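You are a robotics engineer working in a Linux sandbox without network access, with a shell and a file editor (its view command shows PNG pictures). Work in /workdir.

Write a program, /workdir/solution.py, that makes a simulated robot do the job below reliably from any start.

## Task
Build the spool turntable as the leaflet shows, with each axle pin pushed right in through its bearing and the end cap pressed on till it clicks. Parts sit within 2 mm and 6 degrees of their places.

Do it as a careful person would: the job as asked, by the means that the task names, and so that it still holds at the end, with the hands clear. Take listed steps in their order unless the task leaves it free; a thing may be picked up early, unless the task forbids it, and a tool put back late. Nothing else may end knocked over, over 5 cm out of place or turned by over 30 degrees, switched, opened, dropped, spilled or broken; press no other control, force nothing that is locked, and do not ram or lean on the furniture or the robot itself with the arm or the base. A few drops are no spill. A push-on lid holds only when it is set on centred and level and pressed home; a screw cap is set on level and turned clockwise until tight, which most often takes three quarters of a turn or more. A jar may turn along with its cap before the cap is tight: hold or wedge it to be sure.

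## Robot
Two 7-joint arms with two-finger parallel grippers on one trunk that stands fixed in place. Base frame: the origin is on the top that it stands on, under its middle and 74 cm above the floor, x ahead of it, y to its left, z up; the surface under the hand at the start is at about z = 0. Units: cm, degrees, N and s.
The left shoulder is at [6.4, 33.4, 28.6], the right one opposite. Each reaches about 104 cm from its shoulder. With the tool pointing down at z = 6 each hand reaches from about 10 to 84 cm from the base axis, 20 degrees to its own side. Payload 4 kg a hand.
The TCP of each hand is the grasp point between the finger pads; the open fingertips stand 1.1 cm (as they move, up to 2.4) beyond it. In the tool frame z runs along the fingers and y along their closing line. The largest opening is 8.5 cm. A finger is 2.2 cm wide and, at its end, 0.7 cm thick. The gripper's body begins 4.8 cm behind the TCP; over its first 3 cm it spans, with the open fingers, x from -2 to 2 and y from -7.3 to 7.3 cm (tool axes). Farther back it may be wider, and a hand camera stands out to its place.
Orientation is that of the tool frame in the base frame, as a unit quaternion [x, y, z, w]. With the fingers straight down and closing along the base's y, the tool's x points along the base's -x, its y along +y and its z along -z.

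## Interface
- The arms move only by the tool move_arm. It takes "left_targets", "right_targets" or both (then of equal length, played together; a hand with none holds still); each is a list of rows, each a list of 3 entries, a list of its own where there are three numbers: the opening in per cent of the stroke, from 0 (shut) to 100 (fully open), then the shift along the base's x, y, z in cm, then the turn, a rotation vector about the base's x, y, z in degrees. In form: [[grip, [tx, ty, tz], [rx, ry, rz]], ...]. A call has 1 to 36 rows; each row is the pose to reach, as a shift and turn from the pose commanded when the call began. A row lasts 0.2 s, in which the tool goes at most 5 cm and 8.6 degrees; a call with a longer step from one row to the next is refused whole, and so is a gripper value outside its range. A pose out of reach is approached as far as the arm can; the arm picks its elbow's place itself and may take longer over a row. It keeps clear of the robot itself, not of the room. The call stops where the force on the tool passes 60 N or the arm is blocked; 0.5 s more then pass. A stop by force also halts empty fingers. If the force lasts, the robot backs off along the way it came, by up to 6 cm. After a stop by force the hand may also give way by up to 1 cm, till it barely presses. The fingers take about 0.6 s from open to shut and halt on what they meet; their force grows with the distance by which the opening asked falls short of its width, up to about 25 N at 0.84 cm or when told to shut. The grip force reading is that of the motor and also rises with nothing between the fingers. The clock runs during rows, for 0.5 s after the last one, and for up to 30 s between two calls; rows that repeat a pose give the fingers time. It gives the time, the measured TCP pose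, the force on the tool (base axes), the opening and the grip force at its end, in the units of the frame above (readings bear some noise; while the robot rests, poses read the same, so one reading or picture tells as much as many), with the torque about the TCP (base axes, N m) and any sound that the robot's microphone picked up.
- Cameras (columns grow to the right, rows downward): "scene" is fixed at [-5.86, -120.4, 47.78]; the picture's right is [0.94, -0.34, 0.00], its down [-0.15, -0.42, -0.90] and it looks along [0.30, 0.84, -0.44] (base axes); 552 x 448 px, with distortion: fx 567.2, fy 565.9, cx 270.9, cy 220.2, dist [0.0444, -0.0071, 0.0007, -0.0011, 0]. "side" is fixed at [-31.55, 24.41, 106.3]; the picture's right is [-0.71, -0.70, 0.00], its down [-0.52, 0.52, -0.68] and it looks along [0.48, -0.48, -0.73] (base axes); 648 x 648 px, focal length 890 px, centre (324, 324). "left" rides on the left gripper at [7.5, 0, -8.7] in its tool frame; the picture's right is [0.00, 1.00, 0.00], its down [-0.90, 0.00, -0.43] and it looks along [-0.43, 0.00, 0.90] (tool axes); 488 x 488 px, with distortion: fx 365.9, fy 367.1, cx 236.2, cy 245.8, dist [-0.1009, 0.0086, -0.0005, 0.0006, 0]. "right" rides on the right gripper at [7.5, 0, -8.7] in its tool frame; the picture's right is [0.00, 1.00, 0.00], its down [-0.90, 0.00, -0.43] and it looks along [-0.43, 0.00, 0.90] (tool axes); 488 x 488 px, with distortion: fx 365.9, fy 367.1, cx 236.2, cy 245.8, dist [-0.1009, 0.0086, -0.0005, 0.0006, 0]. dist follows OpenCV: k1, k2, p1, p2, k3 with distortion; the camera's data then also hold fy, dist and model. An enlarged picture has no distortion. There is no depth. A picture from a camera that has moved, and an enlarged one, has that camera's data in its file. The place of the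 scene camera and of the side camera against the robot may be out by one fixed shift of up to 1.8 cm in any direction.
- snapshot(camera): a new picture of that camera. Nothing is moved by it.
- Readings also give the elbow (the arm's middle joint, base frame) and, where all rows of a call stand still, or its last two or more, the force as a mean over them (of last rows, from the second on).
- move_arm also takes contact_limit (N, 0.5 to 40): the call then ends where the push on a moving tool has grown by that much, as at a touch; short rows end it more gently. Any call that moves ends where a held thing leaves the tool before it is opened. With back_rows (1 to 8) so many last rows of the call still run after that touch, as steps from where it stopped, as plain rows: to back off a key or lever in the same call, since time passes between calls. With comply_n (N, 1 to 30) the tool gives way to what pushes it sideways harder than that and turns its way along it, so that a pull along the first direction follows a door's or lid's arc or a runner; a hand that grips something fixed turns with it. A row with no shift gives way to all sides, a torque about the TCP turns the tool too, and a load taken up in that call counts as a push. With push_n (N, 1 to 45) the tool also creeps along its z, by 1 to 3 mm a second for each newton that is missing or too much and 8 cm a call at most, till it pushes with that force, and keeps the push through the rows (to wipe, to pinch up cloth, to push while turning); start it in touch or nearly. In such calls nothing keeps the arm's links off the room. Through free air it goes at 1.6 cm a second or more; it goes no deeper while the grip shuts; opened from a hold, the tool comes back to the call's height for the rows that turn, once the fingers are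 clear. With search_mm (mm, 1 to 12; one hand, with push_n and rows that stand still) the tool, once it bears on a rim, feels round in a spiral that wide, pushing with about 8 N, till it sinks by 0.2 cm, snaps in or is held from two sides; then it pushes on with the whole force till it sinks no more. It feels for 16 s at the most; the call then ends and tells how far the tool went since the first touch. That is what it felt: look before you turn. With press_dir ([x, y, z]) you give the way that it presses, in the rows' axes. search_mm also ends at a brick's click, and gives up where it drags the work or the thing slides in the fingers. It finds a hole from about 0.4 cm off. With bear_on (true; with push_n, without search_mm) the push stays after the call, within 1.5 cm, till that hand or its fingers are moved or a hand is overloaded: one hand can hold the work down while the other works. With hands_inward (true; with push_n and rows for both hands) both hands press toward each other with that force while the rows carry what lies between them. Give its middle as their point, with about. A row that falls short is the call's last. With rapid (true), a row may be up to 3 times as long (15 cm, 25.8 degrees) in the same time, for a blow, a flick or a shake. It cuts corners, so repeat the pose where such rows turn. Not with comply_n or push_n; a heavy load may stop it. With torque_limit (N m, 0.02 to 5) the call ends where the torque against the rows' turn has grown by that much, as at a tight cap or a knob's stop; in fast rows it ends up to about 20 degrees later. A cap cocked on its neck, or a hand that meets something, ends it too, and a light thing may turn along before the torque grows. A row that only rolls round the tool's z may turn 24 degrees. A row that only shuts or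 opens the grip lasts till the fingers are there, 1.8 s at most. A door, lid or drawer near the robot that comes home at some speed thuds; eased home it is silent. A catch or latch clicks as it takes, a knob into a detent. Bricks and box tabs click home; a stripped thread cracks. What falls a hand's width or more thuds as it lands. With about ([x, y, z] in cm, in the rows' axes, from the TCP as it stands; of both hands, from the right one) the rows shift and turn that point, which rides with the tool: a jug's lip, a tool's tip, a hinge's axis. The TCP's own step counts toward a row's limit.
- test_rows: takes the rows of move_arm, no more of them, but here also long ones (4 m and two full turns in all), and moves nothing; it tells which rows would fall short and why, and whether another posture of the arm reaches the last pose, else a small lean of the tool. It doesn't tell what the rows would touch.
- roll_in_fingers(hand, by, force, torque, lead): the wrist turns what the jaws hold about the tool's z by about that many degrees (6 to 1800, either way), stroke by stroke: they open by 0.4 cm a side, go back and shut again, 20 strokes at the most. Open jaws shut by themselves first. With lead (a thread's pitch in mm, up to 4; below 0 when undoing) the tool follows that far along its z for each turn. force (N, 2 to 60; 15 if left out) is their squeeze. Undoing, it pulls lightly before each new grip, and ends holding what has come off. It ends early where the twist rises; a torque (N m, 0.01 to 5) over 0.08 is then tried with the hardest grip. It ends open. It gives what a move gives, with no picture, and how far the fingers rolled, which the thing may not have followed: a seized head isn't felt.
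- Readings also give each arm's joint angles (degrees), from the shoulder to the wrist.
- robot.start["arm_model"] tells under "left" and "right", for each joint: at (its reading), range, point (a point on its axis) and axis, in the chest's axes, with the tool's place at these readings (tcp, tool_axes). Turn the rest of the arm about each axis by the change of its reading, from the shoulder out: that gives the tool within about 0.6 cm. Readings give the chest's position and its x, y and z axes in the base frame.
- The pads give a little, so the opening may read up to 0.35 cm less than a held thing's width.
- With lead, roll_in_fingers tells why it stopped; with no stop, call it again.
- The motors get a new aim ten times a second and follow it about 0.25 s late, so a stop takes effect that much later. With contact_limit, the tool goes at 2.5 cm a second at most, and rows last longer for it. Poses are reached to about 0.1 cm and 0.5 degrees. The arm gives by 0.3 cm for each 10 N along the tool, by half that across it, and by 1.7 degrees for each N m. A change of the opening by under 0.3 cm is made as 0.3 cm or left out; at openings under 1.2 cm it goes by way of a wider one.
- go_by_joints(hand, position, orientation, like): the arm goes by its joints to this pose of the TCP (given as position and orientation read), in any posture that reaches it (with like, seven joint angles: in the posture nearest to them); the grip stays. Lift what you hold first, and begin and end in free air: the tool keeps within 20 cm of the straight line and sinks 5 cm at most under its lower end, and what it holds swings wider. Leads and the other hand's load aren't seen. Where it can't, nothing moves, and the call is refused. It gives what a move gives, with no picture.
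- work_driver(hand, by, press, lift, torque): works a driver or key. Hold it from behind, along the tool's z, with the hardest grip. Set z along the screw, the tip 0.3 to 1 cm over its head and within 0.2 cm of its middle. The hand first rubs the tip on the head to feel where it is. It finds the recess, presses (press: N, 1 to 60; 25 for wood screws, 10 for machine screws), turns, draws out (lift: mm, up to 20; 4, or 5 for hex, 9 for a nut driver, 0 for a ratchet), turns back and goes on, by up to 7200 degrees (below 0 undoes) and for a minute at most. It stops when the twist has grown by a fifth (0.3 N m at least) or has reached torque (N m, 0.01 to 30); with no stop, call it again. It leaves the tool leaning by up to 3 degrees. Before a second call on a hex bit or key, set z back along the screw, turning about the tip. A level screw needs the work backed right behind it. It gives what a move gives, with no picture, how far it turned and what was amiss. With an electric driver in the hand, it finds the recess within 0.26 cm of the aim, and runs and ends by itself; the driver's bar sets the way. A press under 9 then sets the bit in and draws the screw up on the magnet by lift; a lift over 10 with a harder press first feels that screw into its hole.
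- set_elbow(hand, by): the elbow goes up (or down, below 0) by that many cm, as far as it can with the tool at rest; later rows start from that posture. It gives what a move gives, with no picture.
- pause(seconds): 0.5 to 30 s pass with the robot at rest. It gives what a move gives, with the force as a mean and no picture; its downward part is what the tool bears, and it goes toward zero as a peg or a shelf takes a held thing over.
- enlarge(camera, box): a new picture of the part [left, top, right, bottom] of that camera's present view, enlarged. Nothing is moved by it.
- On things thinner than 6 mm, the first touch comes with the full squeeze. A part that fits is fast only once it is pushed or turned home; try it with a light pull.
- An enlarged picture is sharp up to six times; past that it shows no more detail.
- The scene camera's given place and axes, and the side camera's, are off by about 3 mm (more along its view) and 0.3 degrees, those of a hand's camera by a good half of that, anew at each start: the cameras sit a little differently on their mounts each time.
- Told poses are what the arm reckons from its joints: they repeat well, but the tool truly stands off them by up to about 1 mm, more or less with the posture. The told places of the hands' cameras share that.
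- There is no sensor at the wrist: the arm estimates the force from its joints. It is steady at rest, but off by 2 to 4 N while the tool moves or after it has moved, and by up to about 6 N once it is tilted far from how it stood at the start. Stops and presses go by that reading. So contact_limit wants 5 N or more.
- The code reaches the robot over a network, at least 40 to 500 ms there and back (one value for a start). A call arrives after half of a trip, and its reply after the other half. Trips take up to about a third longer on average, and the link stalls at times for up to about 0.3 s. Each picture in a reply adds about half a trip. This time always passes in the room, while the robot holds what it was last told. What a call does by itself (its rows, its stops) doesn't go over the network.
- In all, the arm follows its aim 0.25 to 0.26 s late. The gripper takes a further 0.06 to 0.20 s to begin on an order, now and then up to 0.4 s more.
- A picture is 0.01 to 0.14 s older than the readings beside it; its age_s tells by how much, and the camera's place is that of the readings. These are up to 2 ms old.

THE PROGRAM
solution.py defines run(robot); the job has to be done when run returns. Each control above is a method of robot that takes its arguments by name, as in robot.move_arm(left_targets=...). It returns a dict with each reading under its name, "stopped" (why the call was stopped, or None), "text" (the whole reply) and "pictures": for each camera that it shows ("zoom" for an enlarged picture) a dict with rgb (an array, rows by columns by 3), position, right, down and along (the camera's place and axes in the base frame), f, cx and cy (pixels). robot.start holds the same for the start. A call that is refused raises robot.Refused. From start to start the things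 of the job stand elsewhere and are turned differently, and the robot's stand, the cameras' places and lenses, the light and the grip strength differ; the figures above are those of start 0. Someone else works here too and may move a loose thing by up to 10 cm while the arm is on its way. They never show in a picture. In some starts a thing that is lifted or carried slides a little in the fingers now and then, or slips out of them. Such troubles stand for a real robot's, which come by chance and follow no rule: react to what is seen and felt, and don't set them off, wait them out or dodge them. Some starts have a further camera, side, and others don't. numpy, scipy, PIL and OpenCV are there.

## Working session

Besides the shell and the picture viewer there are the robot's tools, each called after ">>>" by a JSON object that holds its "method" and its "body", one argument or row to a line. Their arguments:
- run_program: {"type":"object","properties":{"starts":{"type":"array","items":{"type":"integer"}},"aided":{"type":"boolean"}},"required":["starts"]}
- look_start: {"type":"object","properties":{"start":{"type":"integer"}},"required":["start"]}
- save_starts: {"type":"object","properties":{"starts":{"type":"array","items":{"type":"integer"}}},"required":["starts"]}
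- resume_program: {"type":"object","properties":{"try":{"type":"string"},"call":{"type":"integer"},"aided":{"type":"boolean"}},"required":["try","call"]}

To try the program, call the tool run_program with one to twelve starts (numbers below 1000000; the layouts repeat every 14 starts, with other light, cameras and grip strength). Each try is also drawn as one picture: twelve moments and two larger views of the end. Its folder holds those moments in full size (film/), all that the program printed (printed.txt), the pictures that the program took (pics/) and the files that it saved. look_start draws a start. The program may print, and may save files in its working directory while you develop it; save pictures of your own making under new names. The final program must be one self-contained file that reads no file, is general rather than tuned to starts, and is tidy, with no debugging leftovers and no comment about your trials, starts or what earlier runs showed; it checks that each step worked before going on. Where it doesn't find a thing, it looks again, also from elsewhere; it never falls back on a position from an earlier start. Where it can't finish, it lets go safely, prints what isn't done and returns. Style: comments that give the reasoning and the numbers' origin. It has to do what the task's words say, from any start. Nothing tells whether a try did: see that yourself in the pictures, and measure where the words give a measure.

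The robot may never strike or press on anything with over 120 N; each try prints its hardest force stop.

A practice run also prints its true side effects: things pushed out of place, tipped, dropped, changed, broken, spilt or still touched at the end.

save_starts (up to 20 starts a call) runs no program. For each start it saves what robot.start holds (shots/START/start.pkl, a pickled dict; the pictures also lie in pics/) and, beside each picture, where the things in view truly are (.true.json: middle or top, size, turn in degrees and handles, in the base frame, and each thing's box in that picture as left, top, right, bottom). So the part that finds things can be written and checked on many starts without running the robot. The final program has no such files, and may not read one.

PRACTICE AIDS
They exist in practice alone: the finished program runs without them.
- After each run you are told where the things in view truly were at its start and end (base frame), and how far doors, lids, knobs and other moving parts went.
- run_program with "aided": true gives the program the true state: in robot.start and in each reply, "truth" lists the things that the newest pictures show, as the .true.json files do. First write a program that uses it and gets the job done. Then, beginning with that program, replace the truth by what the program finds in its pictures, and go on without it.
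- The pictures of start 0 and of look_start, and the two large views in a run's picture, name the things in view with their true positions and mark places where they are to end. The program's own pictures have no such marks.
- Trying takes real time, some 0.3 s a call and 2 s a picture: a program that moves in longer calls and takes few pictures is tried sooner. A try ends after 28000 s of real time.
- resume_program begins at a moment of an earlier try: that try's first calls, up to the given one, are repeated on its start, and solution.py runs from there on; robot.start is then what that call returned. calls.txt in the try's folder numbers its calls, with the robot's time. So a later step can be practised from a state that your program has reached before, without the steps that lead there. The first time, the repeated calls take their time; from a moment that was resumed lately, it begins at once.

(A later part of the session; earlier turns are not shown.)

>>> {"method": "run_program", "body": {
  "starts": [65,66,67,68,69,70,71,72,73,74,75,76],
  "aided": false
}}

```text
start 65: the program ran to its end; ended at 827 s after 501 calls; force stops 0; side effects: none; picture: runs/040_start65/film.png
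truly, at the start (base frame, cm): turntable base middle [28.4, -39.8, 3.0], turned 145.0 degrees; ball bearing middle [28.9, -14.8, 1.5], turned 0.0 degrees; axle pin middle [15.8, -32.4, 0.7], turned 156.0 degrees; ball bearing middle [28.9, -18.8, 1.5], turned 0.0 degrees; axle pin middle [19.0, -24.9, 0.7], turned -170.0 degrees; ball bearing middle [28.9, -22.8, 1.5], turned 0.0 degrees; axle pin middle [13.0, -12.7, 0.7], turned -165.0 degrees; ball bearing middle [29.0, -11.4, 1.6], turned -90.0 degrees; platter middle [6.1, -62.6, 1.1], turned 17.0 degrees; end cap middle [15.1, -45.2, 0.8], turned 122.0 degrees; leaflet middle [50.1, -35.3, 13.3], turned -93.0 degrees; leaflet middle [48.9, 27.0, 13.3], turned -90.0 degrees
truly, at the end (base frame, cm): turntable base middle [28.1, -40.1, 3.0], turned -65.0 degrees; ball bearing middle [28.5, -35.1, 1.6], turned -5.0 degrees; axle pin middle [32.8, -43.4, 1.6], turned -126.0 degrees; ball bearing middle [32.2, -43.0, 1.6], turned 55.0 degrees; axle pin middle [28.5, -34.3, 1.6], turned -170.0 degrees; ball bearing middle [23.6, -42.2, 1.6], turned 115.0 degrees; axle pin middle [22.8, -42.6, 1.6], turned 100.0 degrees; ball bearing middle [28.0, -40.1, 3.2], turned -123.0 degrees; platter middle [28.0, -40.1, 3.8], turned 89.0 degrees; end cap middle [28.1, -40.1, 5.8], turned -159.0 degrees; leaflet middle [48.9, 27.0, 13.3], turned -90.0 degrees; fan shroud middle [22.8, 27.0, 5.0], turned -90.0 degrees
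The turntable is built.

start 66: the program ran to its end; ended at 884 s after 554 calls; force stops 0; side effects: none; picture: runs/040_start66/film.png
truly, at the start (base frame, cm): turntable base middle [22.6, -44.0, 3.0], turned 3.0 degrees; ball bearing middle [28.9, -14.8, 1.5], turned 0.0 degrees; axle pin middle [23.4, -23.9, 0.7], turned -175.0 degrees; ball bearing middle [28.9, -18.8, 1.5], turned 0.0 degrees; axle pin middle [9.0, -21.2, 0.7], turned 152.0 degrees; ball bearing middle [28.9, -22.8, 1.5], turned 0.0 degrees; axle pin middle [3.6, -14.8, 0.7], turned -163.0 degrees; ball bearing middle [29.0, -11.4, 1.6], turned -90.0 degrees; platter middle [28.4, -62.0, 1.1], turned -24.0 degrees; end cap middle [4.3, -55.3, 0.8], turned -172.0 degrees; leaflet middle [50.1, -35.7, 13.3], turned -86.0 degrees; leaflet middle [48.9, 27.0, 13.3], turned -90.0 degrees; clogged hot end middle [20.9, 9.9, 1.5], turned -90.0 degrees
truly, at the end (base frame, cm): turntable base middle [25.5, -46.6, 3.0], turned 143.0 degrees; ball bearing middle [20.5, -46.0, 1.6], turned -96.0 degrees; axle pin middle [27.7, -52.0, 1.6], turned 41.0 degrees; ball bearing middle [28.4, -42.7, 1.6], turned -37.0 degrees; axle pin middle [19.7, -45.9, 1.6], turned 68.0 degrees; ball bearing middle [27.4, -51.2, 1.6], turned 23.0 degrees; axle pin middle [29.0, -42.0, 1.6], turned 158.0 degrees; ball bearing middle [25.4, -46.6, 3.2], turned -141.0 degrees; platter middle [25.4, -46.6, 3.8], turned 35.0 degrees; end cap middle [25.5, -46.6, 5.8], turned -109.0 degrees; leaflet middle [48.9, 27.0, 13.3], turned -90.0 degrees
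The turntable is built.

start 67: the program ran to its end; ended at 685 s after 527 calls; force stops 0; side effects: none; picture: runs/040_start67/film.png
truly, at the start (base frame, cm): turntable base middle [21.6, -29.7, 3.0], turned 56.0 degrees; ball bearing middle [28.9, -4.8, 1.5], turned 0.0 degrees; axle pin middle [12.2, -13.6, 0.7], turned 154.0 degrees; ball bearing middle [28.9, -8.8, 1.5], turned 0.0 degrees; axle pin middle [22.1, -17.9, 0.7], turned 163.0 degrees; ball bearing middle [28.9, -12.8, 1.5], turned 0.0 degrees; axle pin middle [22.5, -11.4, 0.7], turned -140.0 degrees; ball bearing middle [29.0, -1.4, 1.6], turned -90.0 degrees; platter middle [14.6, -53.2, 1.1], turned -21.0 degrees; end cap middle [-0.3, -21.5, 0.8], turned -46.0 degrees; leaflet middle [46.9, -25.2, 13.3], turned -90.0 degrees; clogged hot end middle [20.9, 19.9, 1.5], turned -90.0 degrees
truly, at the end (base frame, cm): turntable base middle [21.2, -30.0, 3.0], turned -65.0 degrees; ball bearing middle [16.7, -32.1, 1.6], turned 115.0 degrees; axle pin middle [15.9, -32.4, 1.6], turned 100.0 degrees; ball bearing middle [21.7, -25.0, 1.6], turned 175.0 degrees; axle pin middle [21.8, -24.2, 1.6], turned -8.0 degrees; ball bearing middle [25.3, -32.8, 1.6], turned -125.0 degrees; axle pin middle [26.0, -33.3, 1.6], turned 71.0 degrees; ball bearing middle [21.2, -30.0, 3.2], turned 20.0 degrees; platter middle [21.3, -29.9, 3.8], turned 12.0 degrees; end cap middle [21.2, -30.0, 5.8], turned -5.0 degrees; leaflet middle [48.9, 37.0, 13.3], turned -90.0 degrees; fan shroud middle [22.8, 37.0, 5.0], turned -90.0 degrees; new hot end middle [20.9, 37.0, 4.4], turned -90.0 degrees
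Trying again: the pin is not where it was.
Trying again: the left arm stopped: stopped in row 12 (left hand): the held thing left the tool; the commanded pose is now the measured one.
The turntable is built.

start 68: the program ran to its end; ended at 641 s after 503 calls; force stops 0; side effects: none; picture: runs/040_start68/film.png
truly, at the start (base frame, cm): turntable base middle [19.1, -32.9, 3.0], turned 102.0 degrees; ball bearing middle [28.9, -9.8, 1.5], turned 0.0 degrees; axle pin middle [17.3, -18.8, 0.7], turned -179.0 degrees; ball bearing middle [28.9, -13.8, 1.5], turned 0.0 degrees; axle pin middle [23.6, -20.1, 0.7], turned -176.0 degrees; ball bearing middle [28.9, -17.8, 1.5], turned 0.0 degrees; axle pin middle [5.8, -18.3, 0.7], turned 157.0 degrees; ball bearing middle [29.0, -6.4, 1.6], turned -90.0 degrees; platter middle [24.8, -53.7, 1.1], turned 19.0 degrees; end cap middle [-1.6, -37.5, 0.8], turned 87.0 degrees; leaflet middle [44.1, -21.4, 13.3], turned -86.0 degrees
truly, at the end (base frame, cm): turntable base middle [22.1, -29.9, 3.0], turned 103.0 degrees; ball bearing middle [18.7, -26.2, 1.6], turned -137.0 degrees; axle pin middle [18.1, -25.6, 1.6], turned 40.0 degrees; ball bearing middle [20.6, -34.6, 1.6], turned -17.0 degrees; axle pin middle [20.3, -35.5, 1.6], turned 158.0 degrees; ball bearing middle [27.0, -28.8, 1.6], turned -77.0 degrees; axle pin middle [27.8, -28.6, 1.6], turned -93.0 degrees; ball bearing middle [22.1, -29.9, 3.2], turned -125.0 degrees; platter middle [22.1, -29.9, 3.8], turned 136.0 degrees; end cap middle [22.1, -29.9, 5.8], turned -25.0 degrees; leaflet middle [48.9, 32.0, 13.3], turned -90.0 degrees
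Trying again: the pin is not where it was.
The turntable is built.

start 69: the program ran to its end; ended at 708 s after 547 calls; force stops 0; side effects: none; picture: runs/040_start69/film.png
truly, at the start (base frame, cm): turntable base middle [22.3, -39.5, 3.0], turned -72.0 degrees; ball bearing middle [28.9, -14.8, 1.5], turned 0.0 degrees; axle pin middle [11.0, -26.4, 0.7], turned 168.0 degrees; ball bearing middle [28.9, -18.8, 1.5], turned 0.0 degrees; axle pin middle [18.8, -27.0, 0.7], turned 179.0 degrees; ball bearing middle [28.9, -22.8, 1.5], turned 0.0 degrees; axle pin middle [19.5, -20.0, 0.7], turned 177.0 degrees; ball bearing middle [29.0, -11.4, 1.6], turned -90.0 degrees; platter middle [17.9, -58.9, 1.1], turned 108.0 degrees; end cap middle [6.5, -44.6, 0.8], turned 145.0 degrees; leaflet middle [50.8, -33.9, 13.3], turned -88.0 degrees; clogged hot end middle [20.9, 9.9, 1.5], turned -90.0 degrees; leaflet middle [48.9, 27.0, 13.3], turned -90.0 degrees
truly, at the end (base frame, cm): turntable base middle [30.0, -39.8, 3.0], turned 47.0 degrees; ball bearing middle [31.1, -35.0, 1.6], turned 169.0 degrees; axle pin middle [34.2, -43.8, 1.6], turned -134.0 degrees; ball bearing middle [33.6, -43.2, 1.6], turned 48.0 degrees; axle pin middle [24.4, -41.5, 1.6], turned -58.0 degrees; ball bearing middle [25.2, -41.3, 1.6], turned 107.0 degrees; axle pin middle [31.2, -34.1, 1.6], turned -178.0 degrees; ball bearing middle [30.0, -39.8, 3.2], turned -117.0 degrees; platter middle [30.0, -39.8, 3.8], turned 154.0 degrees; end cap middle [30.0, -39.8, 5.8], turned 140.0 degrees; leaflet middle [48.9, 27.0, 13.3], turned -90.0 degrees
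Trying again: the right arm stopped: stopped in row 8 (right hand): the held thing left the tool; the commanded pose is now the measured one.
The turntable is built.

start 70: the program ran to its end; ended at 766 s after 588 calls; force stops 0; side effects: none; picture: runs/040_start70/film.png
truly, at the start (base frame, cm): turntable base middle [24.8, -51.1, 3.0], turned -139.0 degrees; ball bearing middle [28.9, -24.8, 1.5], turned 0.0 degrees; axle pin middle [18.9, -33.8, 0.7], turned -141.0 degrees; ball bearing middle [28.9, -28.8, 1.5], turned 0.0 degrees; axle pin middle [19.1, -29.1, 0.7], turned -175.0 degrees; ball bearing middle [28.9, -32.8, 1.5], turned 0.0 degrees; axle pin middle [18.8, -18.4, 0.7], turned -166.0 degrees; ball bearing middle [29.0, -21.4, 1.6], turned -90.0 degrees; platter middle [37.1, -73.6, 1.1], turned 112.0 degrees; end cap middle [10.5, -63.4, 0.8], turned -25.0 degrees; leaflet middle [48.9, 17.0, 13.3], turned -90.0 degrees; leaflet middle [48.1, -38.3, 13.3], turned -88.0 degrees; clamp nut middle [25.3, 15.6, 7.0], turned -90.0 degrees; clogged hot end middle [20.9, -0.1, 1.5], turned -90.0 degrees; fan shroud middle [22.8, 17.0, 5.0], turned -90.0 degrees
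truly, at the end (base frame, cm): turntable base middle [24.3, -54.7, 3.0], turned 126.0 degrees; ball bearing middle [24.8, -59.7, 1.6], turned 8.0 degrees; axle pin middle [24.9, -60.5, 1.6], turned 171.0 degrees; ball bearing middle [28.3, -51.8, 1.6], turned 126.0 degrees; axle pin middle [29.0, -51.3, 1.6], turned -69.0 degrees; ball bearing middle [19.8, -52.7, 1.6], turned 66.0 degrees; axle pin middle [18.9, -52.3, 1.6], turned 81.0 degrees; ball bearing middle [24.3, -54.7, 3.2], turned -120.0 degrees; platter middle [24.3, -54.7, 3.8], turned -127.0 degrees; end cap middle [24.3, -54.7, 5.8], turned 105.0 degrees; scrap tray middle [23.0, 37.0, 1.3], turned -87.0 degrees
Trying again: the pin is not where it was.
Trying again: the left arm stopped: stopped in row 10 (left hand): the held thing left the tool; the commanded pose is now the measured one.
The turntable is built.

start 71: the program ran to its end; ended at 936 s after 614 calls; force stops 0; side effects: none; picture: runs/040_start71/film.png
truly, at the start (base frame, cm): turntable base middle [28.0, -30.8, 3.0], turned 118.0 degrees; ball bearing middle [28.9, -9.8, 1.5], turned 0.0 degrees; axle pin middle [17.6, -18.2, 0.7], turned 146.0 degrees; ball bearing middle [28.9, -13.8, 1.5], turned 0.0 degrees; axle pin middle [1.5, -21.8, 0.7], turned 151.0 degrees; ball bearing middle [28.9, -17.8, 1.5], turned 0.0 degrees; axle pin middle [6.9, -13.7, 0.7], turned -153.0 degrees; ball bearing middle [29.0, -6.4, 1.6], turned -90.0 degrees; platter middle [28.9, -49.6, 1.1], turned -12.0 degrees; end cap middle [16.5, -56.6, 0.8], turned 154.0 degrees; clogged hot end middle [20.9, 14.9, 1.5], turned -90.0 degrees; leaflet middle [49.5, -36.9, 13.3], turned -90.0 degrees; leaflet middle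 [48.9, 32.0, 13.3], turned -90.0 degrees; fan shroud middle [22.8, 32.0, 5.0], turned -90.0 degrees; new hot end middle [20.9, 32.0, 4.4], turned -90.0 degrees
truly, at the end (base frame, cm): turntable base middle [22.5, -32.5, 3.0], turned 93.0 degrees; ball bearing middle [22.5, -32.5, 3.2], turned 126.0 degrees; axle pin middle [19.3, -27.6, 1.6], turned 17.0 degrees; ball bearing middle [27.4, -32.2, 1.6], turned 93.0 degrees; axle pin middle [28.3, -32.2, 1.6], turned 108.0 degrees; ball bearing middle [20.3, -36.9, 1.6], turned 153.0 degrees; axle pin middle [19.9, -37.7, 1.6], turned -12.0 degrees; ball bearing middle [19.8, -28.4, 1.6], turned -147.0 degrees; platter middle [22.5, -32.5, 3.8], turned -38.0 degrees; end cap middle [22.5, -32.5, 5.8], turned -83.0 degrees; scrap tray middle [23.0, 52.0, 1.3], turned -87.0 degrees; leaflet middle [48.9, 32.0, 13.3], turned -90.0 degrees; fan shroud middle [22.8, 32.0, 5.0], turned -90.0 degrees; new hot end middle [20.9, 32.0, 4.4], turned -90.0 degrees
Trying again: the left arm stopped: stopped in row 18 (left hand): the held thing left the tool; the commanded pose is now the measured one.
Trying again: the base is not where it was.
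Trying again: the left arm stopped: stopped in row 7 (left hand): the held thing left the tool; the commanded pose is now the measured one.
Trying again: the bearing met something above its place.
The turntable is built.

start 72: the program ran to its end; ended at 629 s after 446 calls; force stops 0; side effects: none; picture: runs/040_start72/film.png
truly, at the start (base frame, cm): turntable base middle [25.7, -22.5, 3.0], turned 112.0 degrees; ball bearing middle [28.9, -4.8, 1.5], turned 0.0 degrees; axle pin middle [11.8, -15.6, 0.7], turned -155.0 degrees; ball bearing middle [28.9, -8.8, 1.5], turned 0.0 degrees; axle pin middle [1.0, -17.5, 0.7], turned -141.0 degrees; ball bearing middle [28.9, -12.8, 1.5], turned 0.0 degrees; axle pin middle [17.4, -0.4, 0.7], turned 165.0 degrees; ball bearing middle [29.0, -1.4, 1.6], turned -90.0 degrees; platter middle [15.2, -52.8, 1.1], turned -169.0 degrees; end cap middle [12.8, -26.8, 0.8], turned -71.0 degrees; leaflet middle [49.4, -30.3, 13.3], turned -85.0 degrees; leaflet middle [48.9, 37.0, 13.3], turned -90.0 degrees
truly, at the end (base frame, cm): turntable base middle [25.7, -22.5, 3.0], turned 111.0 degrees; ball bearing middle [24.9, -27.5, 1.6], turned -8.0 degrees; axle pin middle [31.1, -20.4, 1.6], turned -121.0 degrees; ball bearing middle [21.8, -19.5, 1.6], turned -128.0 degrees; axle pin middle [21.1, -18.9, 1.6], turned -114.0 degrees; ball bearing middle [30.3, -20.7, 1.6], turned -69.0 degrees; axle pin middle [24.8, -28.3, 1.6], turned 157.0 degrees; ball bearing middle [25.7, -22.5, 3.2], turned -35.0 degrees; platter middle [25.6, -22.5, 3.8], turned -116.0 degrees; end cap middle [25.7, -22.5, 5.8], turned -112.0 degrees; leaflet middle [48.9, 37.0, 13.3], turned -90.0 degrees
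Trying again: the pin is not where it was.
The turntable is built.

start 73: the program ran to its end; ended at 820 s after 580 calls; force stops 0; side effects: none; picture: runs/040_start73/film.png
truly, at the start (base frame, cm): turntable base middle [22.1, -37.1, 3.0], turned -15.0 degrees; ball bearing middle [28.9, -9.8, 1.5], turned 0.0 degrees; axle pin middle [22.6, -26.7, 0.7], turned -170.0 degrees; ball bearing middle [28.9, -13.8, 1.5], turned 0.0 degrees; axle pin middle [16.1, -21.9, 0.7], turned -173.0 degrees; ball bearing middle [28.9, -17.8, 1.5], turned 0.0 degrees; axle pin middle [7.8, -14.3, 0.7], turned -137.0 degrees; ball bearing middle [29.0, -6.4, 1.6], turned -90.0 degrees; platter middle [27.2, -57.4, 1.1], turned -48.0 degrees; end cap middle [6.8, -41.4, 0.8], turned -143.0 degrees; leaflet middle [51.0, -32.1, 13.3], turned -88.0 degrees; leaflet middle [48.9, 32.0, 13.3], turned -90.0 degrees
truly, at the end (base frame, cm): turntable base middle [30.2, -37.5, 3.0], turned -16.0 degrees; ball bearing middle [26.7, -33.9, 1.6], turned 41.0 degrees; axle pin middle [26.1, -33.3, 1.6], turned -120.0 degrees; ball bearing middle [28.8, -42.3, 1.6], turned -16.0 degrees; axle pin middle [28.6, -43.1, 1.6], turned -1.0 degrees; ball bearing middle [35.0, -36.2, 1.6], turned -75.0 degrees; axle pin middle [35.9, -36.0, 1.6], turned 120.0 degrees; ball bearing middle [30.2, -37.5, 3.2], turned -86.0 degrees; platter middle [30.1, -37.5, 3.8], turned 26.0 degrees; end cap middle [30.2, -37.5, 5.8], turned 15.0 degrees; clamp nut middle [25.3, 30.6, 7.0], turned -90.0 degrees; leaflet middle [48.9, 32.0, 13.3], turned -90.0 degrees; fan shroud middle [22.8, 32.0, 5.0], turned -90.0 degrees; new hot end middle [20.9, 32.0, 4.4], turned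 -90.0 degrees
The turntable is built.

start 74: the program ran to its end; ended at 794 s after 498 calls; force stops 0; side effects: none; picture: runs/040_start74/film.png
truly, at the start (base frame, cm): turntable base middle [19.6, -27.1, 3.0], turned -78.0 degrees; ball bearing middle [28.9, -4.8, 1.5], turned 0.0 degrees; axle pin middle [8.4, -17.3, 0.7], turned -148.0 degrees; ball bearing middle [28.9, -8.8, 1.5], turned 0.0 degrees; axle pin middle [14.0, -8.9, 0.7], turned 156.0 degrees; ball bearing middle [28.9, -12.8, 1.5], turned 0.0 degrees; axle pin middle [23.9, 1.6, 0.7], turned -164.0 degrees; ball bearing middle [29.0, -1.4, 1.6], turned -90.0 degrees; platter middle [21.3, -48.4, 1.1], turned 4.0 degrees; end cap middle [9.4, -42.3, 0.8], turned 134.0 degrees; leaflet middle [48.6, -21.5, 13.3], turned -89.0 degrees
truly, at the end (base frame, cm): turntable base middle [19.4, -27.3, 3.0], turned -148.0 degrees; ball bearing middle [17.1, -31.7, 1.6], turned 151.0 degrees; axle pin middle [16.7, -32.5, 1.6], turned -13.0 degrees; ball bearing middle [16.8, -23.1, 1.6], turned -149.0 degrees; axle pin middle [25.3, -27.2, 1.6], turned 107.0 degrees; ball bearing middle [24.4, -27.2, 1.6], turned -89.0 degrees; axle pin middle [16.4, -22.4, 1.6], turned -113.0 degrees; ball bearing middle [19.5, -27.3, 3.2], turned 6.0 degrees; platter middle [19.5, -27.3, 3.8], turned 12.0 degrees; end cap middle [19.4, -27.3, 5.8], turned -90.0 degrees; scrap tray middle [23.0, 57.0, 1.3], turned -87.0 degrees; clamp nut middle [25.3, 35.6, 7.0], turned -90.0 degrees; leaflet middle [48.9, 37.0, 13.3], turned -90.0 degrees; fan shroud middle [22.8, 37.0, 5.0], turned -90.0 degrees; new hot end middle [20.9, 37.0, 4.4], turned -90.0 degrees
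Trying again: the pin is not where it was.
The turntable is built.

start 75: the program ran to its end; ended at 668 s after 522 calls; force stops 0; side effects: none; picture: runs/040_start75/film.png
truly, at the start (base frame, cm): turntable base middle [11.3, -57.2, 3.0], turned 140.0 degrees; ball bearing middle [28.9, -34.8, 1.5], turned 0.0 degrees; axle pin middle [20.6, -45.2, 0.7], turned 155.0 degrees; ball bearing middle [28.9, -38.8, 1.5], turned 0.0 degrees; axle pin middle [25.1, -51.8, 0.7], turned 179.0 degrees; ball bearing middle [28.9, -42.8, 1.5], turned 0.0 degrees; axle pin middle [15.4, -37.4, 0.7], turned -157.0 degrees; ball bearing middle [29.0, -31.4, 1.6], turned -90.0 degrees; platter middle [29.2, -64.9, 1.1], turned 82.0 degrees; end cap middle [13.4, -74.0, 0.8], turned -156.0 degrees; leaflet middle [48.9, 7.0, 13.3], turned -90.0 degrees; clamp nut middle [25.3, 5.6, 7.0], turned -90.0 degrees; fan shroud middle [22.8, 7.0, 5.0], turned -90.0 degrees; clogged hot end middle [20.9, -10.1, 1.5], turned -90.0 degrees; new hot end middle [20.9, 7.0, 4.4], turned -90.0 degrees
truly, at the end (base frame, cm): turntable base middle [11.3, -60.8, 3.0], turned -71.0 degrees; ball bearing middle [12.3, -55.9, 1.6], turned 169.0 degrees; axle pin middle [15.7, -64.7, 1.6], turned -154.0 degrees; ball bearing middle [15.1, -64.1, 1.6], turned -131.0 degrees; axle pin middle [12.4, -55.1, 1.6], turned -176.0 degrees; ball bearing middle [6.6, -62.4, 1.6], turned 106.0 degrees; axle pin middle [5.8, -62.7, 1.6], turned -70.0 degrees; ball bearing middle [11.3, -60.8, 3.2], turned 162.0 degrees; platter middle [11.4, -60.8, 3.8], turned -71.0 degrees; end cap middle [11.3, -60.8, 5.8], turned -54.0 degrees
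The turntable is built.

start 76: the program ran to its end; ended at 752 s after 517 calls; force stops 0; side effects: none; picture: runs/040_start76/film.png
truly, at the start (base frame, cm): turntable base middle [22.7, -26.1, 3.0], turned 170.0 degrees; ball bearing middle [23.9, 0.2, 1.5], turned 0.0 degrees; axle pin middle [11.5, -22.9, 0.7], turned -154.0 degrees; ball bearing middle [23.9, -3.8, 1.5], turned 0.0 degrees; axle pin middle [14.9, -2.2, 0.7], turned -157.0 degrees; ball bearing middle [23.9, -7.8, 1.5], turned 0.0 degrees; axle pin middle [6.1, 6.1, 0.7], turned -158.0 degrees; ball bearing middle [24.0, 3.6, 1.6], turned -90.0 degrees; platter middle [23.3, -46.2, 1.1], turned 106.0 degrees; end cap middle [-0.9, -23.7, 0.8], turned 13.0 degrees; leaflet middle [44.7, -24.3, 13.3], turned -86.0 degrees; clogged hot end middle [15.9, 24.9, 1.5], turned -90.0 degrees
truly, at the end (base frame, cm): turntable base middle [22.6, -25.9, 3.0], turned 125.0 degrees; ball bearing middle [23.0, -30.9, 1.6], turned -175.0 degrees; axle pin middle [23.1, -31.8, 1.6], turned 171.0 degrees; ball bearing middle [18.0, -23.8, 1.6], turned 65.0 degrees; axle pin middle [27.4, -22.6, 1.6], turned 140.0 degrees; ball bearing middle [26.6, -23.1, 1.6], turned 125.0 degrees; axle pin middle [17.3, -23.5, 1.6], turned -107.0 degrees; ball bearing middle [22.6, -25.9, 3.2], turned 48.0 degrees; platter middle [22.6, -25.9, 3.8], turned 144.0 degrees; end cap middle [22.6, -25.9, 5.8], turned 84.0 degrees; leaflet middle [43.9, 42.0, 13.3], turned -90.0 degrees
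The turntable is built.
```

```bash
cd /workdir && cp solution.py solution_run040.py && ls runs/040_start65 runs/040_start65/film | head -40; ls runs/040_start65/pics | wc -l; cat runs/040_start71/printed.txt | cut -c1-300; tail -5 runs/040_start65/calls.txt | cut -c1-200
```

```text
runs/040_start65:
calls.txt
film
film.png
pics
printed.txt
solution.py

runs/040_start65/film:
00_0s.png
01_36s.png
02_62s.png
03_101s.png
04_149s.png
05_207s.png
06_262s.png
07_360s.png
08_504s.png
09_666s.png
10_740s.png
11_827s.png
264
Trying again: the left arm stopped: stopped in row 18 (left hand): the held thing left the tool; the commanded pose is now the measured one.
Trying again: the base is not where it was.
Trying again: the left arm stopped: stopped in row 7 (left hand): the held thing left the tool; the commanded pose is now the measured one.
Trying again: the bearing met something above its place.
The turntable is built.
497 814.9 s enlarge
498 815.5 s enlarge
499 816.4 s test_rows
500 822.0 s move_arm
501 826.7 s move_arm
```

View /workdir/runs/040_start71/film.png

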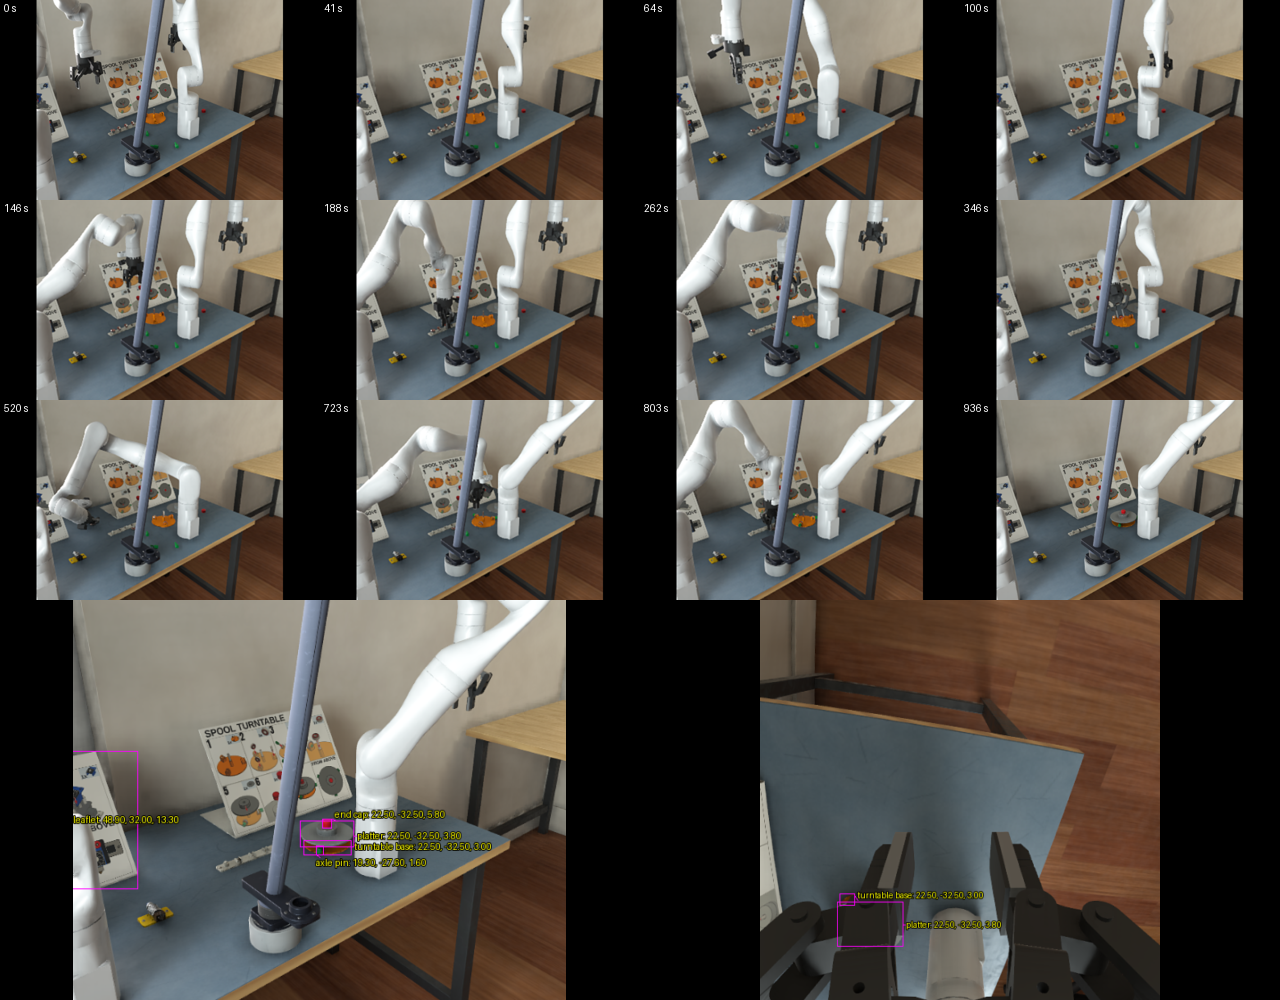

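```bash
mkdir -p /tmp/chk && cd /workdir && cat > /tmp/chk/m.py <<'E'
import numpy as np
# base(x,y,yaw); fork bearings (x,y,z,yaw); pins (x,y,z); post bearing, platter, cap (x,y,z)
D={
65:((28.1,-40.1,-65),[(28.5,-35.1,1.6,-5),(32.2,-43.0,1.6,55),(23.6,-42.2,1.6,115)],[(32.8,-43.4,1.6),(28.5,-34.3,1.6),(22.8,-42.6,1.6)],[(28.0,-40.1,3.2),(28.0,-40.1,3.8),(28.1,-40.1,5.8)]),
66:((25.5,-46.6,143),[(20.5,-46.0,1.6,-96),(28.4,-42.7,1.6,-37),(27.4,-51.2,1.6,23)],[(27.7,-52.0,1.6),(19.7,-45.9,1.6),(29.0,-42.0,1.6)],[(25.4,-46.6,3.2),(25.4,-46.6,3.8),(25.5,-46.6,5.8)]),
67:((21.2,-30.0,-65),[(16.7,-32.1,1.6,115),(21.7,-25.0,1.6,175),(25.3,-32.8,1.6,-125)],[(15.9,-32.4,1.6),(21.8,-24.2,1.6),(26.0,-33.3,1.6)],[(21.2,-30.0,3.2),(21.3,-29.9,3.8),(21.2,-30.0,5.8)]),
68:((22.1,-29.9,103),[(18.7,-26.2,1.6,-137),(20.6,-34.6,1.6,-17),(27.0,-28.8,1.6,-77)],[(18.1,-25.6,1.6),(20.3,-35.5,1.6),(27.8,-28.6,1.6)],[(22.1,-29.9,3.2),(22.1,-29.9,3.8),(22.1,-29.9,5.8)]),
69:((30.0,-39.8,47),[(31.1,-35.0,1.6,169),(33.6,-43.2,1.6,48),(25.2,-41.3,1.6,107)],[(34.2,-43.8,1.6),(24.4,-41.5,1.6),(31.2,-34.1,1.6)],[(30.0,-39.8,3.2),(30.0,-39.8,3.8),(30.0,-39.8,5.8)]),
70:((24.3,-54.7,126),[(24.8,-59.7,1.6,8),(28.3,-51.8,1.6,126),(19.8,-52.7,1.6,66)],[(24.9,-60.5,1.6),(29.0,-51.3,1.6),(18.9,-52.3,1.6)],[(24.3,-54.7,3.2),(24.3,-54.7,3.8),(24.3,-54.7,5.8)]),
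71:((22.5,-32.5,93),[(27.4,-32.2,1.6,93),(20.3,-36.9,1.6,153),(19.8,-28.4,1.6,-147)],[(19.3,-27.6,1.6),(28.3,-32.2,1.6),(19.9,-37.7,1.6)],[(22.5,-32.5,3.2),(22.5,-32.5,3.8),(22.5,-32.5,5.8)]),
72:((25.7,-22.5,111),[(24.9,-27.5,1.6,-8),(21.8,-19.5,1.6,-128),(30.3,-20.7,1.6,-69)],[(31.1,-20.4,1.6),(21.1,-18.9,1.6),(24.8,-28.3,1.6)],[(25.7,-22.5,3.2),(25.6,-22.5,3.8),(25.7,-22.5,5.8)]),
73:((30.2,-37.5,-16),[(26.7,-33.9,1.6,41),(28.8,-42.3,1.6,-16),(35.0,-36.2,1.6,-75)],[(26.1,-33.3,1.6),(28.6,-43.1,1.6),(35.9,-36.0,1.6)],[(30.2,-37.5,3.2),(30.1,-37.5,3.8),(30.2,-37.5,5.8)]),
74:((19.4,-27.3,-148),[(17.1,-31.7,1.6,151),(16.8,-23.1,1.6,-149),(24.4,-27.2,1.6,-89)],[(16.7,-32.5,1.6),(25.3,-27.2,1.6),(16.4,-22.4,1.6)],[(19.5,-27.3,3.2),(19.5,-27.3,3.8),(19.4,-27.3,5.8)]),
75:((11.3,-60.8,-71),[(12.3,-55.9,1.6,169),(15.1,-64.1,1.6,-131),(6.6,-62.4,1.6,106)],[(15.7,-64.7,1.6),(12.4,-55.1,1.6),(5.8,-62.7,1.6)],[(11.3,-60.8,3.2),(11.4,-60.8,3.8),(11.3,-60.8,5.8)]),
76:((22.6,-25.9,125),[(23.0,-30.9,1.6,-175),(18.0,-23.8,1.6,65),(26.6,-23.1,1.6,125)],[(23.1,-31.8,1.6),(27.4,-22.6,1.6),(17.3,-23.5,1.6)],[(22.6,-25.9,3.2),(22.6,-25.9,3.8),(22.6,-25.9,5.8)]),
}
for s,(b,B,P,C) in D.items():
    def loc(p):
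        v=np.array(p[:2])-b[:2]; a=np.degrees(np.arctan2(v[1],v[0]))
        k=round((a-b[2]-30)/120); f=b[2]+30+120*k; u=np.array([np.cos(np.radians(f)),np.sin(np.radians(f))])
        return v@u, u[0]*v[1]-u[1]*v[0], f, k%3
    eb=[np.hypot(loc(p)[0]-5,loc(p)[1]) for p in B]; ab=[abs((p[3]-(loc(p)[2]+90)+90)%180-90) for p in B]
    ep=[np.hypot(loc(p)[0]-5.8,loc(p)[1]) for p in P]
    ec=[np.hypot(p[0]-b[0],p[1]-b[1]) for p in C]
    print(s,'forks',sorted(loc(p)[3] for p in B),sorted(loc(p)[3] for p in P),'bearing mm %.1f deg %.0f | pin mm %.1f r'%(10*max(eb),max(ab),10*max(ep)),np.round([loc(p)[0] for p in P],2),'| stack mm %.1f'%(10*max(ec)),[p[2] for p in C])
E
python3 /tmp/chk/m.py
python3 - <<'E'
import glob,os
from PIL import Image, ImageDraw
ims=[]
for s in range(65,77):
    fs=sorted(glob.glob(f'/workdir/runs/040_start{s}/pics/*.png'))
    im=Image.open(fs[-1]).convert('RGB').resize((300,300)); ImageDraw.Draw(im).text((4,4),f'{s} {os.path.basename(fs[-1])}',fill=(255,255,0)); ims.append(im)
M=Image.new('RGB',(1200,900))
for i,im in enumerate(ims): M.paste(im,(300*(i%4),300*(i//4)))
M.save('/workdir/pics/final_last.png')
E
```

```text
65 forks [0, 1, 2] [0, 1, 2] bearing mm 0.4 deg 0 | pin mm 1.1 r [5.74 5.81 5.86] | stack mm 1.0 [3.2, 3.8, 5.8]
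66 forks [0, 1, 2] [0, 1, 2] bearing mm 1.4 deg 1 | pin mm 0.9 r [5.83 5.84 5.78] | stack mm 1.0 [3.2, 3.8, 5.8]
67 forks [0, 1, 2] [0, 1, 2] bearing mm 0.7 deg 0 | pin mm 1.0 r [5.82 5.83 5.82] | stack mm 1.4 [3.2, 3.8, 5.8]
68 forks [0, 1, 2] [0, 1, 2] bearing mm 0.9 deg 0 | pin mm 1.2 r [5.87 5.88 5.85] | stack mm 0.0 [3.2, 3.8, 5.8]
69 forks [0, 1, 2] [0, 1, 2] bearing mm 0.8 deg 2 | pin mm 1.2 r [5.8  5.85 5.82] | stack mm 0.0 [3.2, 3.8, 5.8]
70 forks [0, 1, 2] [0, 1, 2] bearing mm 0.8 deg 2 | pin mm 1.1 r [5.83 5.8  5.91] | stack mm 0.0 [3.2, 3.8, 5.8]
71 forks [0, 1, 2] [0, 1, 2] bearing mm 1.0 deg 0 | pin mm 0.5 r [5.85 5.81 5.81] | stack mm 0.0 [3.2, 3.8, 5.8]
72 forks [0, 1, 2] [0, 1, 2] bearing mm 1.5 deg 1 | pin mm 1.1 r [5.79 5.84 5.87] | stack mm 1.0 [3.2, 3.8, 5.8]
73 forks [0, 1, 2] [0, 1, 2] bearing mm 1.0 deg 3 | pin mm 1.2 r [5.87 5.82 5.89] | stack mm 1.0 [3.2, 3.8, 5.8]
74 forks [0, 1, 2] [0, 1, 2] bearing mm 0.7 deg 1 | pin mm 1.5 r [5.86 5.9  5.75] | stack mm 1.0 [3.2, 3.8, 5.8]
75 forks [0, 1, 2] [0, 1, 2] bearing mm 0.5 deg 3 | pin mm 1.0 r [5.88 5.81 5.82] | stack mm 1.0 [3.2, 3.8, 5.8]
76 forks [0, 1, 2] [0, 1, 2] bearing mm 1.2 deg 0 | pin mm 1.2 r [5.92 5.82 5.82] | stack mm 0.0 [3.2, 3.8, 5.8]
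```

View /workdir/pics/final_last.png

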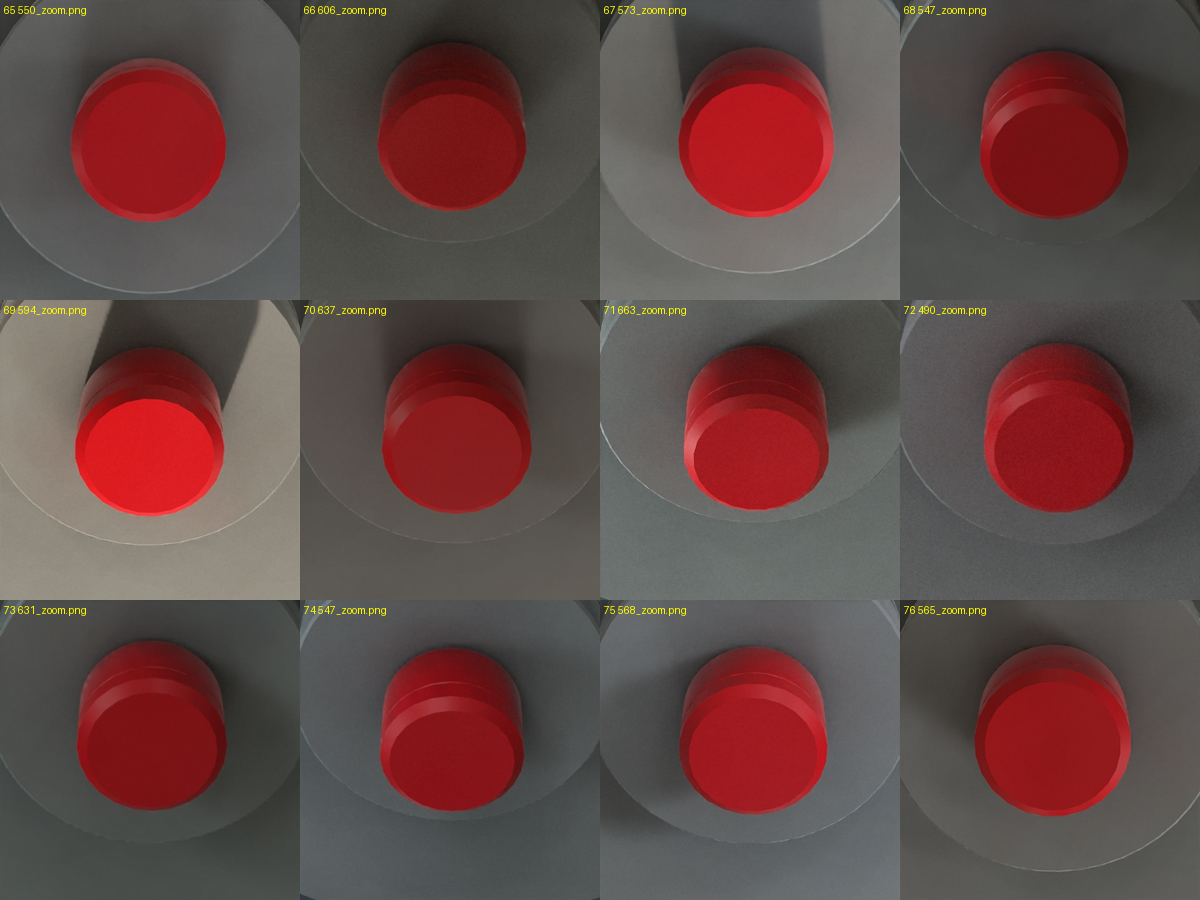

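```bash
cd /workdir && cat src/hooks.py | head -80; grep -h -i "inspect" runs/035_start5[3-6]/log.txt | head -20 | cut -c1-220; ls runs/040_start65/pics | sed -n 150,160p
```

```text
# ======== development hooks (never in the final program) ========
import pickle, time, traceback
np.set_printoptions(precision=2, suppress=True, linewidth=200)
NAMES = {'base': 'turntable base', 'bearing': 'ball bearing', 'pin': 'axle pin', 'platter': 'platter', 'cap': 'end cap'}
LOG, REC, STATE = [], [], {'t': 0, 'truth': None, 'n': 0, 'data': None, 'job': None}
def log(*a):
    LOG.append(f"{STATE['n']:4d} {STATE['t']:6.1f} " + ' '.join(str(x) for x in a))
class Spy:
    def __init__(s, robot): s._r = robot; s.start = robot.start; s.Refused = robot.Refused
    def __getattr__(s, name):
        def call(**kw):
            STATE['n'] += 1
            if STATE['n'] > 1300 or STATE.get('bad', 0) > 9: raise RuntimeError('dev guard')
            try: r = getattr(s._r, name)(**kw)
            except s.Refused as e:
                log('REFUSED', name, e); raise
            STATE['t'] = r.get('t', STATE['t']); STATE['truth'] = r.get('truth') or STATE['truth']
            if name == 'enlarge': STATE['data'] = r['pictures']['zoom']
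            keys = ('t:', 'left_', 'right_', 'chest', 'right joints allow', 'left joints allow', 'truth')
            extra = ' | '.join(l for l in r['text'].split('\n') if l and not l.startswith(keys))
            if name == 'move_arm':
                h = 'left' if 'left_targets' in kw else 'right'
                T = pose(r[h + '_position'], Rotation.from_quat(r[h + '_orientation']).as_matrix())
                log('    mv', h[0], len(kw[h + '_targets']), 'feel' if 'contact_limit' in kw else '', place_of(T), tool_angles(T).round().astype(int), 'F', np.array(r[h + '_contact_force']), 'w', r[h + '_width'], 'q', np.round(r[h + '_joint angles']).astype(int), r['stopped'] or '', extra[:300])
            elif name == 'go_by_joints': log('    GBJ', kw['hand'], r[kw['hand'] + '_position'], r[kw['hand'] + '_joint angles'], r['stopped'])
            elif name == 'test_rows':
                if 'in reach' not in extra: log('    test', extra[:300])
            elif name != 'enlarge' and ('sound' in extra.lower() or 'hear' in extra.lower()): log('   ', name, extra[:200])
            return r
        return call
def truth_error(kind, frame):
    c = apply(frame, {'base': 3.0, 'platter': 1.1, 'pin': 0.2}.get(kind, 0) * Z)
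    ts = [t for t in STATE['truth'] or [] if t['name'] == NAMES[kind]]
    if not ts: return ''
    t = min(ts, key=lambda t: norm(c - t['centre']))
    return f"err {c - t['centre']} T {t['centre']} y{t['yaw']:.0f} t{t['tilt']}"
_sight = Scene.sight
def sight(self, arm, part, guesses, spread, reach, axes=np.eye(3)):
    t0 = time.process_time(); f = _sight(self, arm, part, guesses, spread, reach, axes)
    import sys; who = sys._getframe(1).f_code.co_name.replace('<listcomp>', 'lead')
    near = min(guesses, key=lambda g: norm(g - f.pose))
    log(f"  see#{len(REC)} {who} {arm.name[0]} {part.kind} s={f.support:.2f} L={f.length:.0f} d={place_of(f.pose) - place_of(near)} a={norm(rotation_vector(f.pose[:3,:3] @ near[:3,:3].T)):.1f} z={f.pose[2,3]:.2f}", truth_error(part.kind, f.pose), f"{time.process_time() - t0:.1f}s")
    record(arm, who=who, kind=part.kind, guesses=guesses, spread=spread, reach=reach, axes=axes, result=f.pose, support=f.support,
           parts=[(p.kind, p.pose) for p in self.room.parts if p.found and p is not part], rack=self.room.rack[0][1] if self.room.rack else None)
    return f
Scene.sight = sight
def record(arm, **kw):
    d = dict(STATE['data']); d['rgb'] = cv2.imencode('.jpg', d['rgb'], [1, 97, cv2.IMWRITE_JPEG_SAMPLING_FACTOR, cv2.IMWRITE_JPEG_SAMPLING_FACTOR_444])[1]
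    REC.append(dict(kw, data=d, tool=arm.tool, width=arm.width, mount=arm.mount, arm=arm.name, truth=STATE['truth'], n=STATE['n'], tint=arm.table_blueness))
_look = Arm.look
def look(self, points=None, border=0.5):
    p = _look(self, points, border)
    if points is None: log(f'  wide#{len(REC)}', self.name[0]); record(self, who='wide', kind=None)
    return p
Arm.look = look
def traced(cls, name, describe=lambda *a: '', after=None):
    inner = getattr(cls, name)
    def outer(self, *a, **k):
        log(name.upper(), describe(self, *a))
        try: r = inner(self, *a, **k)
        except Setback as e:
            log('!!', name, e); raise
        if after: log('  ->', after(self, *a))
        return r
    setattr(cls, name, outer)
traced(Job, 'pick', lambda s, p: f"{p.part.kind} {p.arm.name} -> {p.seat.name} cost {p.cost:.1f} at {place_of(p.part.pose)} {tool_angles(p.part.pose @ inverse(p.grasp)).round()}")
traced(Job, 'place', lambda s, a, seat: seat.name)
traced(Job, 'inspect', lambda s, p: p.kind, lambda s, p: f"misfit {p.seat.name} {np.array(misfit(p, p.seat))}")
for n in ('push_pin_home', 'press_cap', 'recover', 'put_down', 'move_base'): traced(Job, n)
traced(Scene, 'search', lambda s, p, *a: p.kind)
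traced(Scene, 'identify', lambda s, p, place: f'{p.kind} {place}')
traced(Scene, 'survey', after=lambda s: f"mounts {[(len(a.mounts), (a.mount - CAMERA_PLACE).round(2).tolist(), round(float(a.table_blueness), 2)) for a in s.arms]}")
_recover = Job.recover
def recover(self): STATE['bad'] = STATE.get('bad', 0) + 1; _recover(self)
Job.recover = recover
_init = Job.__init__
def init(self, robot): _init(self, robot); STATE['job'] = self
Job.__init__ = init
  99  174.2 INSPECT bearing
 102  175.5   see#25 inspect l bearing s=0.93 L=7 d=[-0.   -0.06  0.08] a=1.8 z=1.72 err [-0.02 -0.11  0.12] T [22.0, -24.7, 1.6] y-4 t90 0.3s
 129  220.0 INSPECT bearing
 132  221.3   see#34 inspect l bearing s=0.91 L=8 d=[ 0.03 -0.    0.02] a=2.2 z=1.68 err [-0.09 -0.05  0.08] T [25.8, -32.5, 1.6] y-126 t90 0.6s
 160  268.7 INSPECT bearing
 163  270.1   see#43 inspect l bearing s=0.96 L=8 d=[0.04 0.   0.1 ] a=1.8 z=1.75 err [-0.06 -0.01  0.15] T [17.1, -31.9, 1.6] y116 t90 0.5s
 191  315.2 INSPECT pin
 194  316.5   see#53 inspect l pin s=0.98 L=5 d=[0.   0.04 0.  ] a=1.1 z=1.64 err [-0.04 -0.1   0.05] T [22.0, -24.2, 1.6] y-91 t92 0.3s
 202  333.2 INSPECT pin
 205  334.6   see#56 inspect l pin s=0.90 L=6 d=[-0.03  0.05 -0.02] a=2.1 z=1.61 err [-0.03 -0.1   0.02] T [22.0, -24.2, 1.6] y-95 t92 0.3s
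 238  393.4 INSPECT pin
 241  394.7   see#66 inspect l pin s=0.96 L=5 d=[ 0.04 -0.02 -0.01] a=1.2 z=1.64 err [-0.03 -0.05  0.04] T [26.1, -33.3, 1.6] y-175 t92 0.2s
 249  411.1 INSPECT pin
 252  412.4   see#69 inspect l pin s=0.95 L=6 d=[ 0.03 -0.05 -0.  ] a=1.6 z=1.65 err [-0.03 -0.02  0.06] T [26.1, -33.3, 1.6] y169 t92 0.2s
 268  444.1 INSPECT bearing
 270  444.1   see#74 inspect l bearing s=0.92 L=7 d=[-0.05  0.03  0.05] a=0.7 z=1.71 err [-0.02 -0.12  0.11] T [25.4, -32.8, 1.6] y-125 t90 0.3s
 270  444.1 INSPECT bearing
 275  450.1   see#76 inspect l bearing s=0.80 L=8 d=[-0.02  0.05  0.04] a=1.3 z=1.70 err [-0.08 -0.03  0.1 ] T [21.8, -25.0, 1.6] y-5 t90 0.4s
 275  450.1 INSPECT bearing
 280  459.1   see#78 inspect l bearing s=0.93 L=8 d=[ 0.05 -0.01  0.06] a=0.9 z=1.70 err [ 0.02 -0.05  0.1 ] T [16.8, -32.1, 1.6] y-65 t90 0.4s
310_zoom.png
314_zoom.json
314_zoom.png
315_zoom.json
315_zoom.png
319_zoom.json
319_zoom.png
320_zoom.json
320_zoom.png
328_zoom.json
328_zoom.png
```

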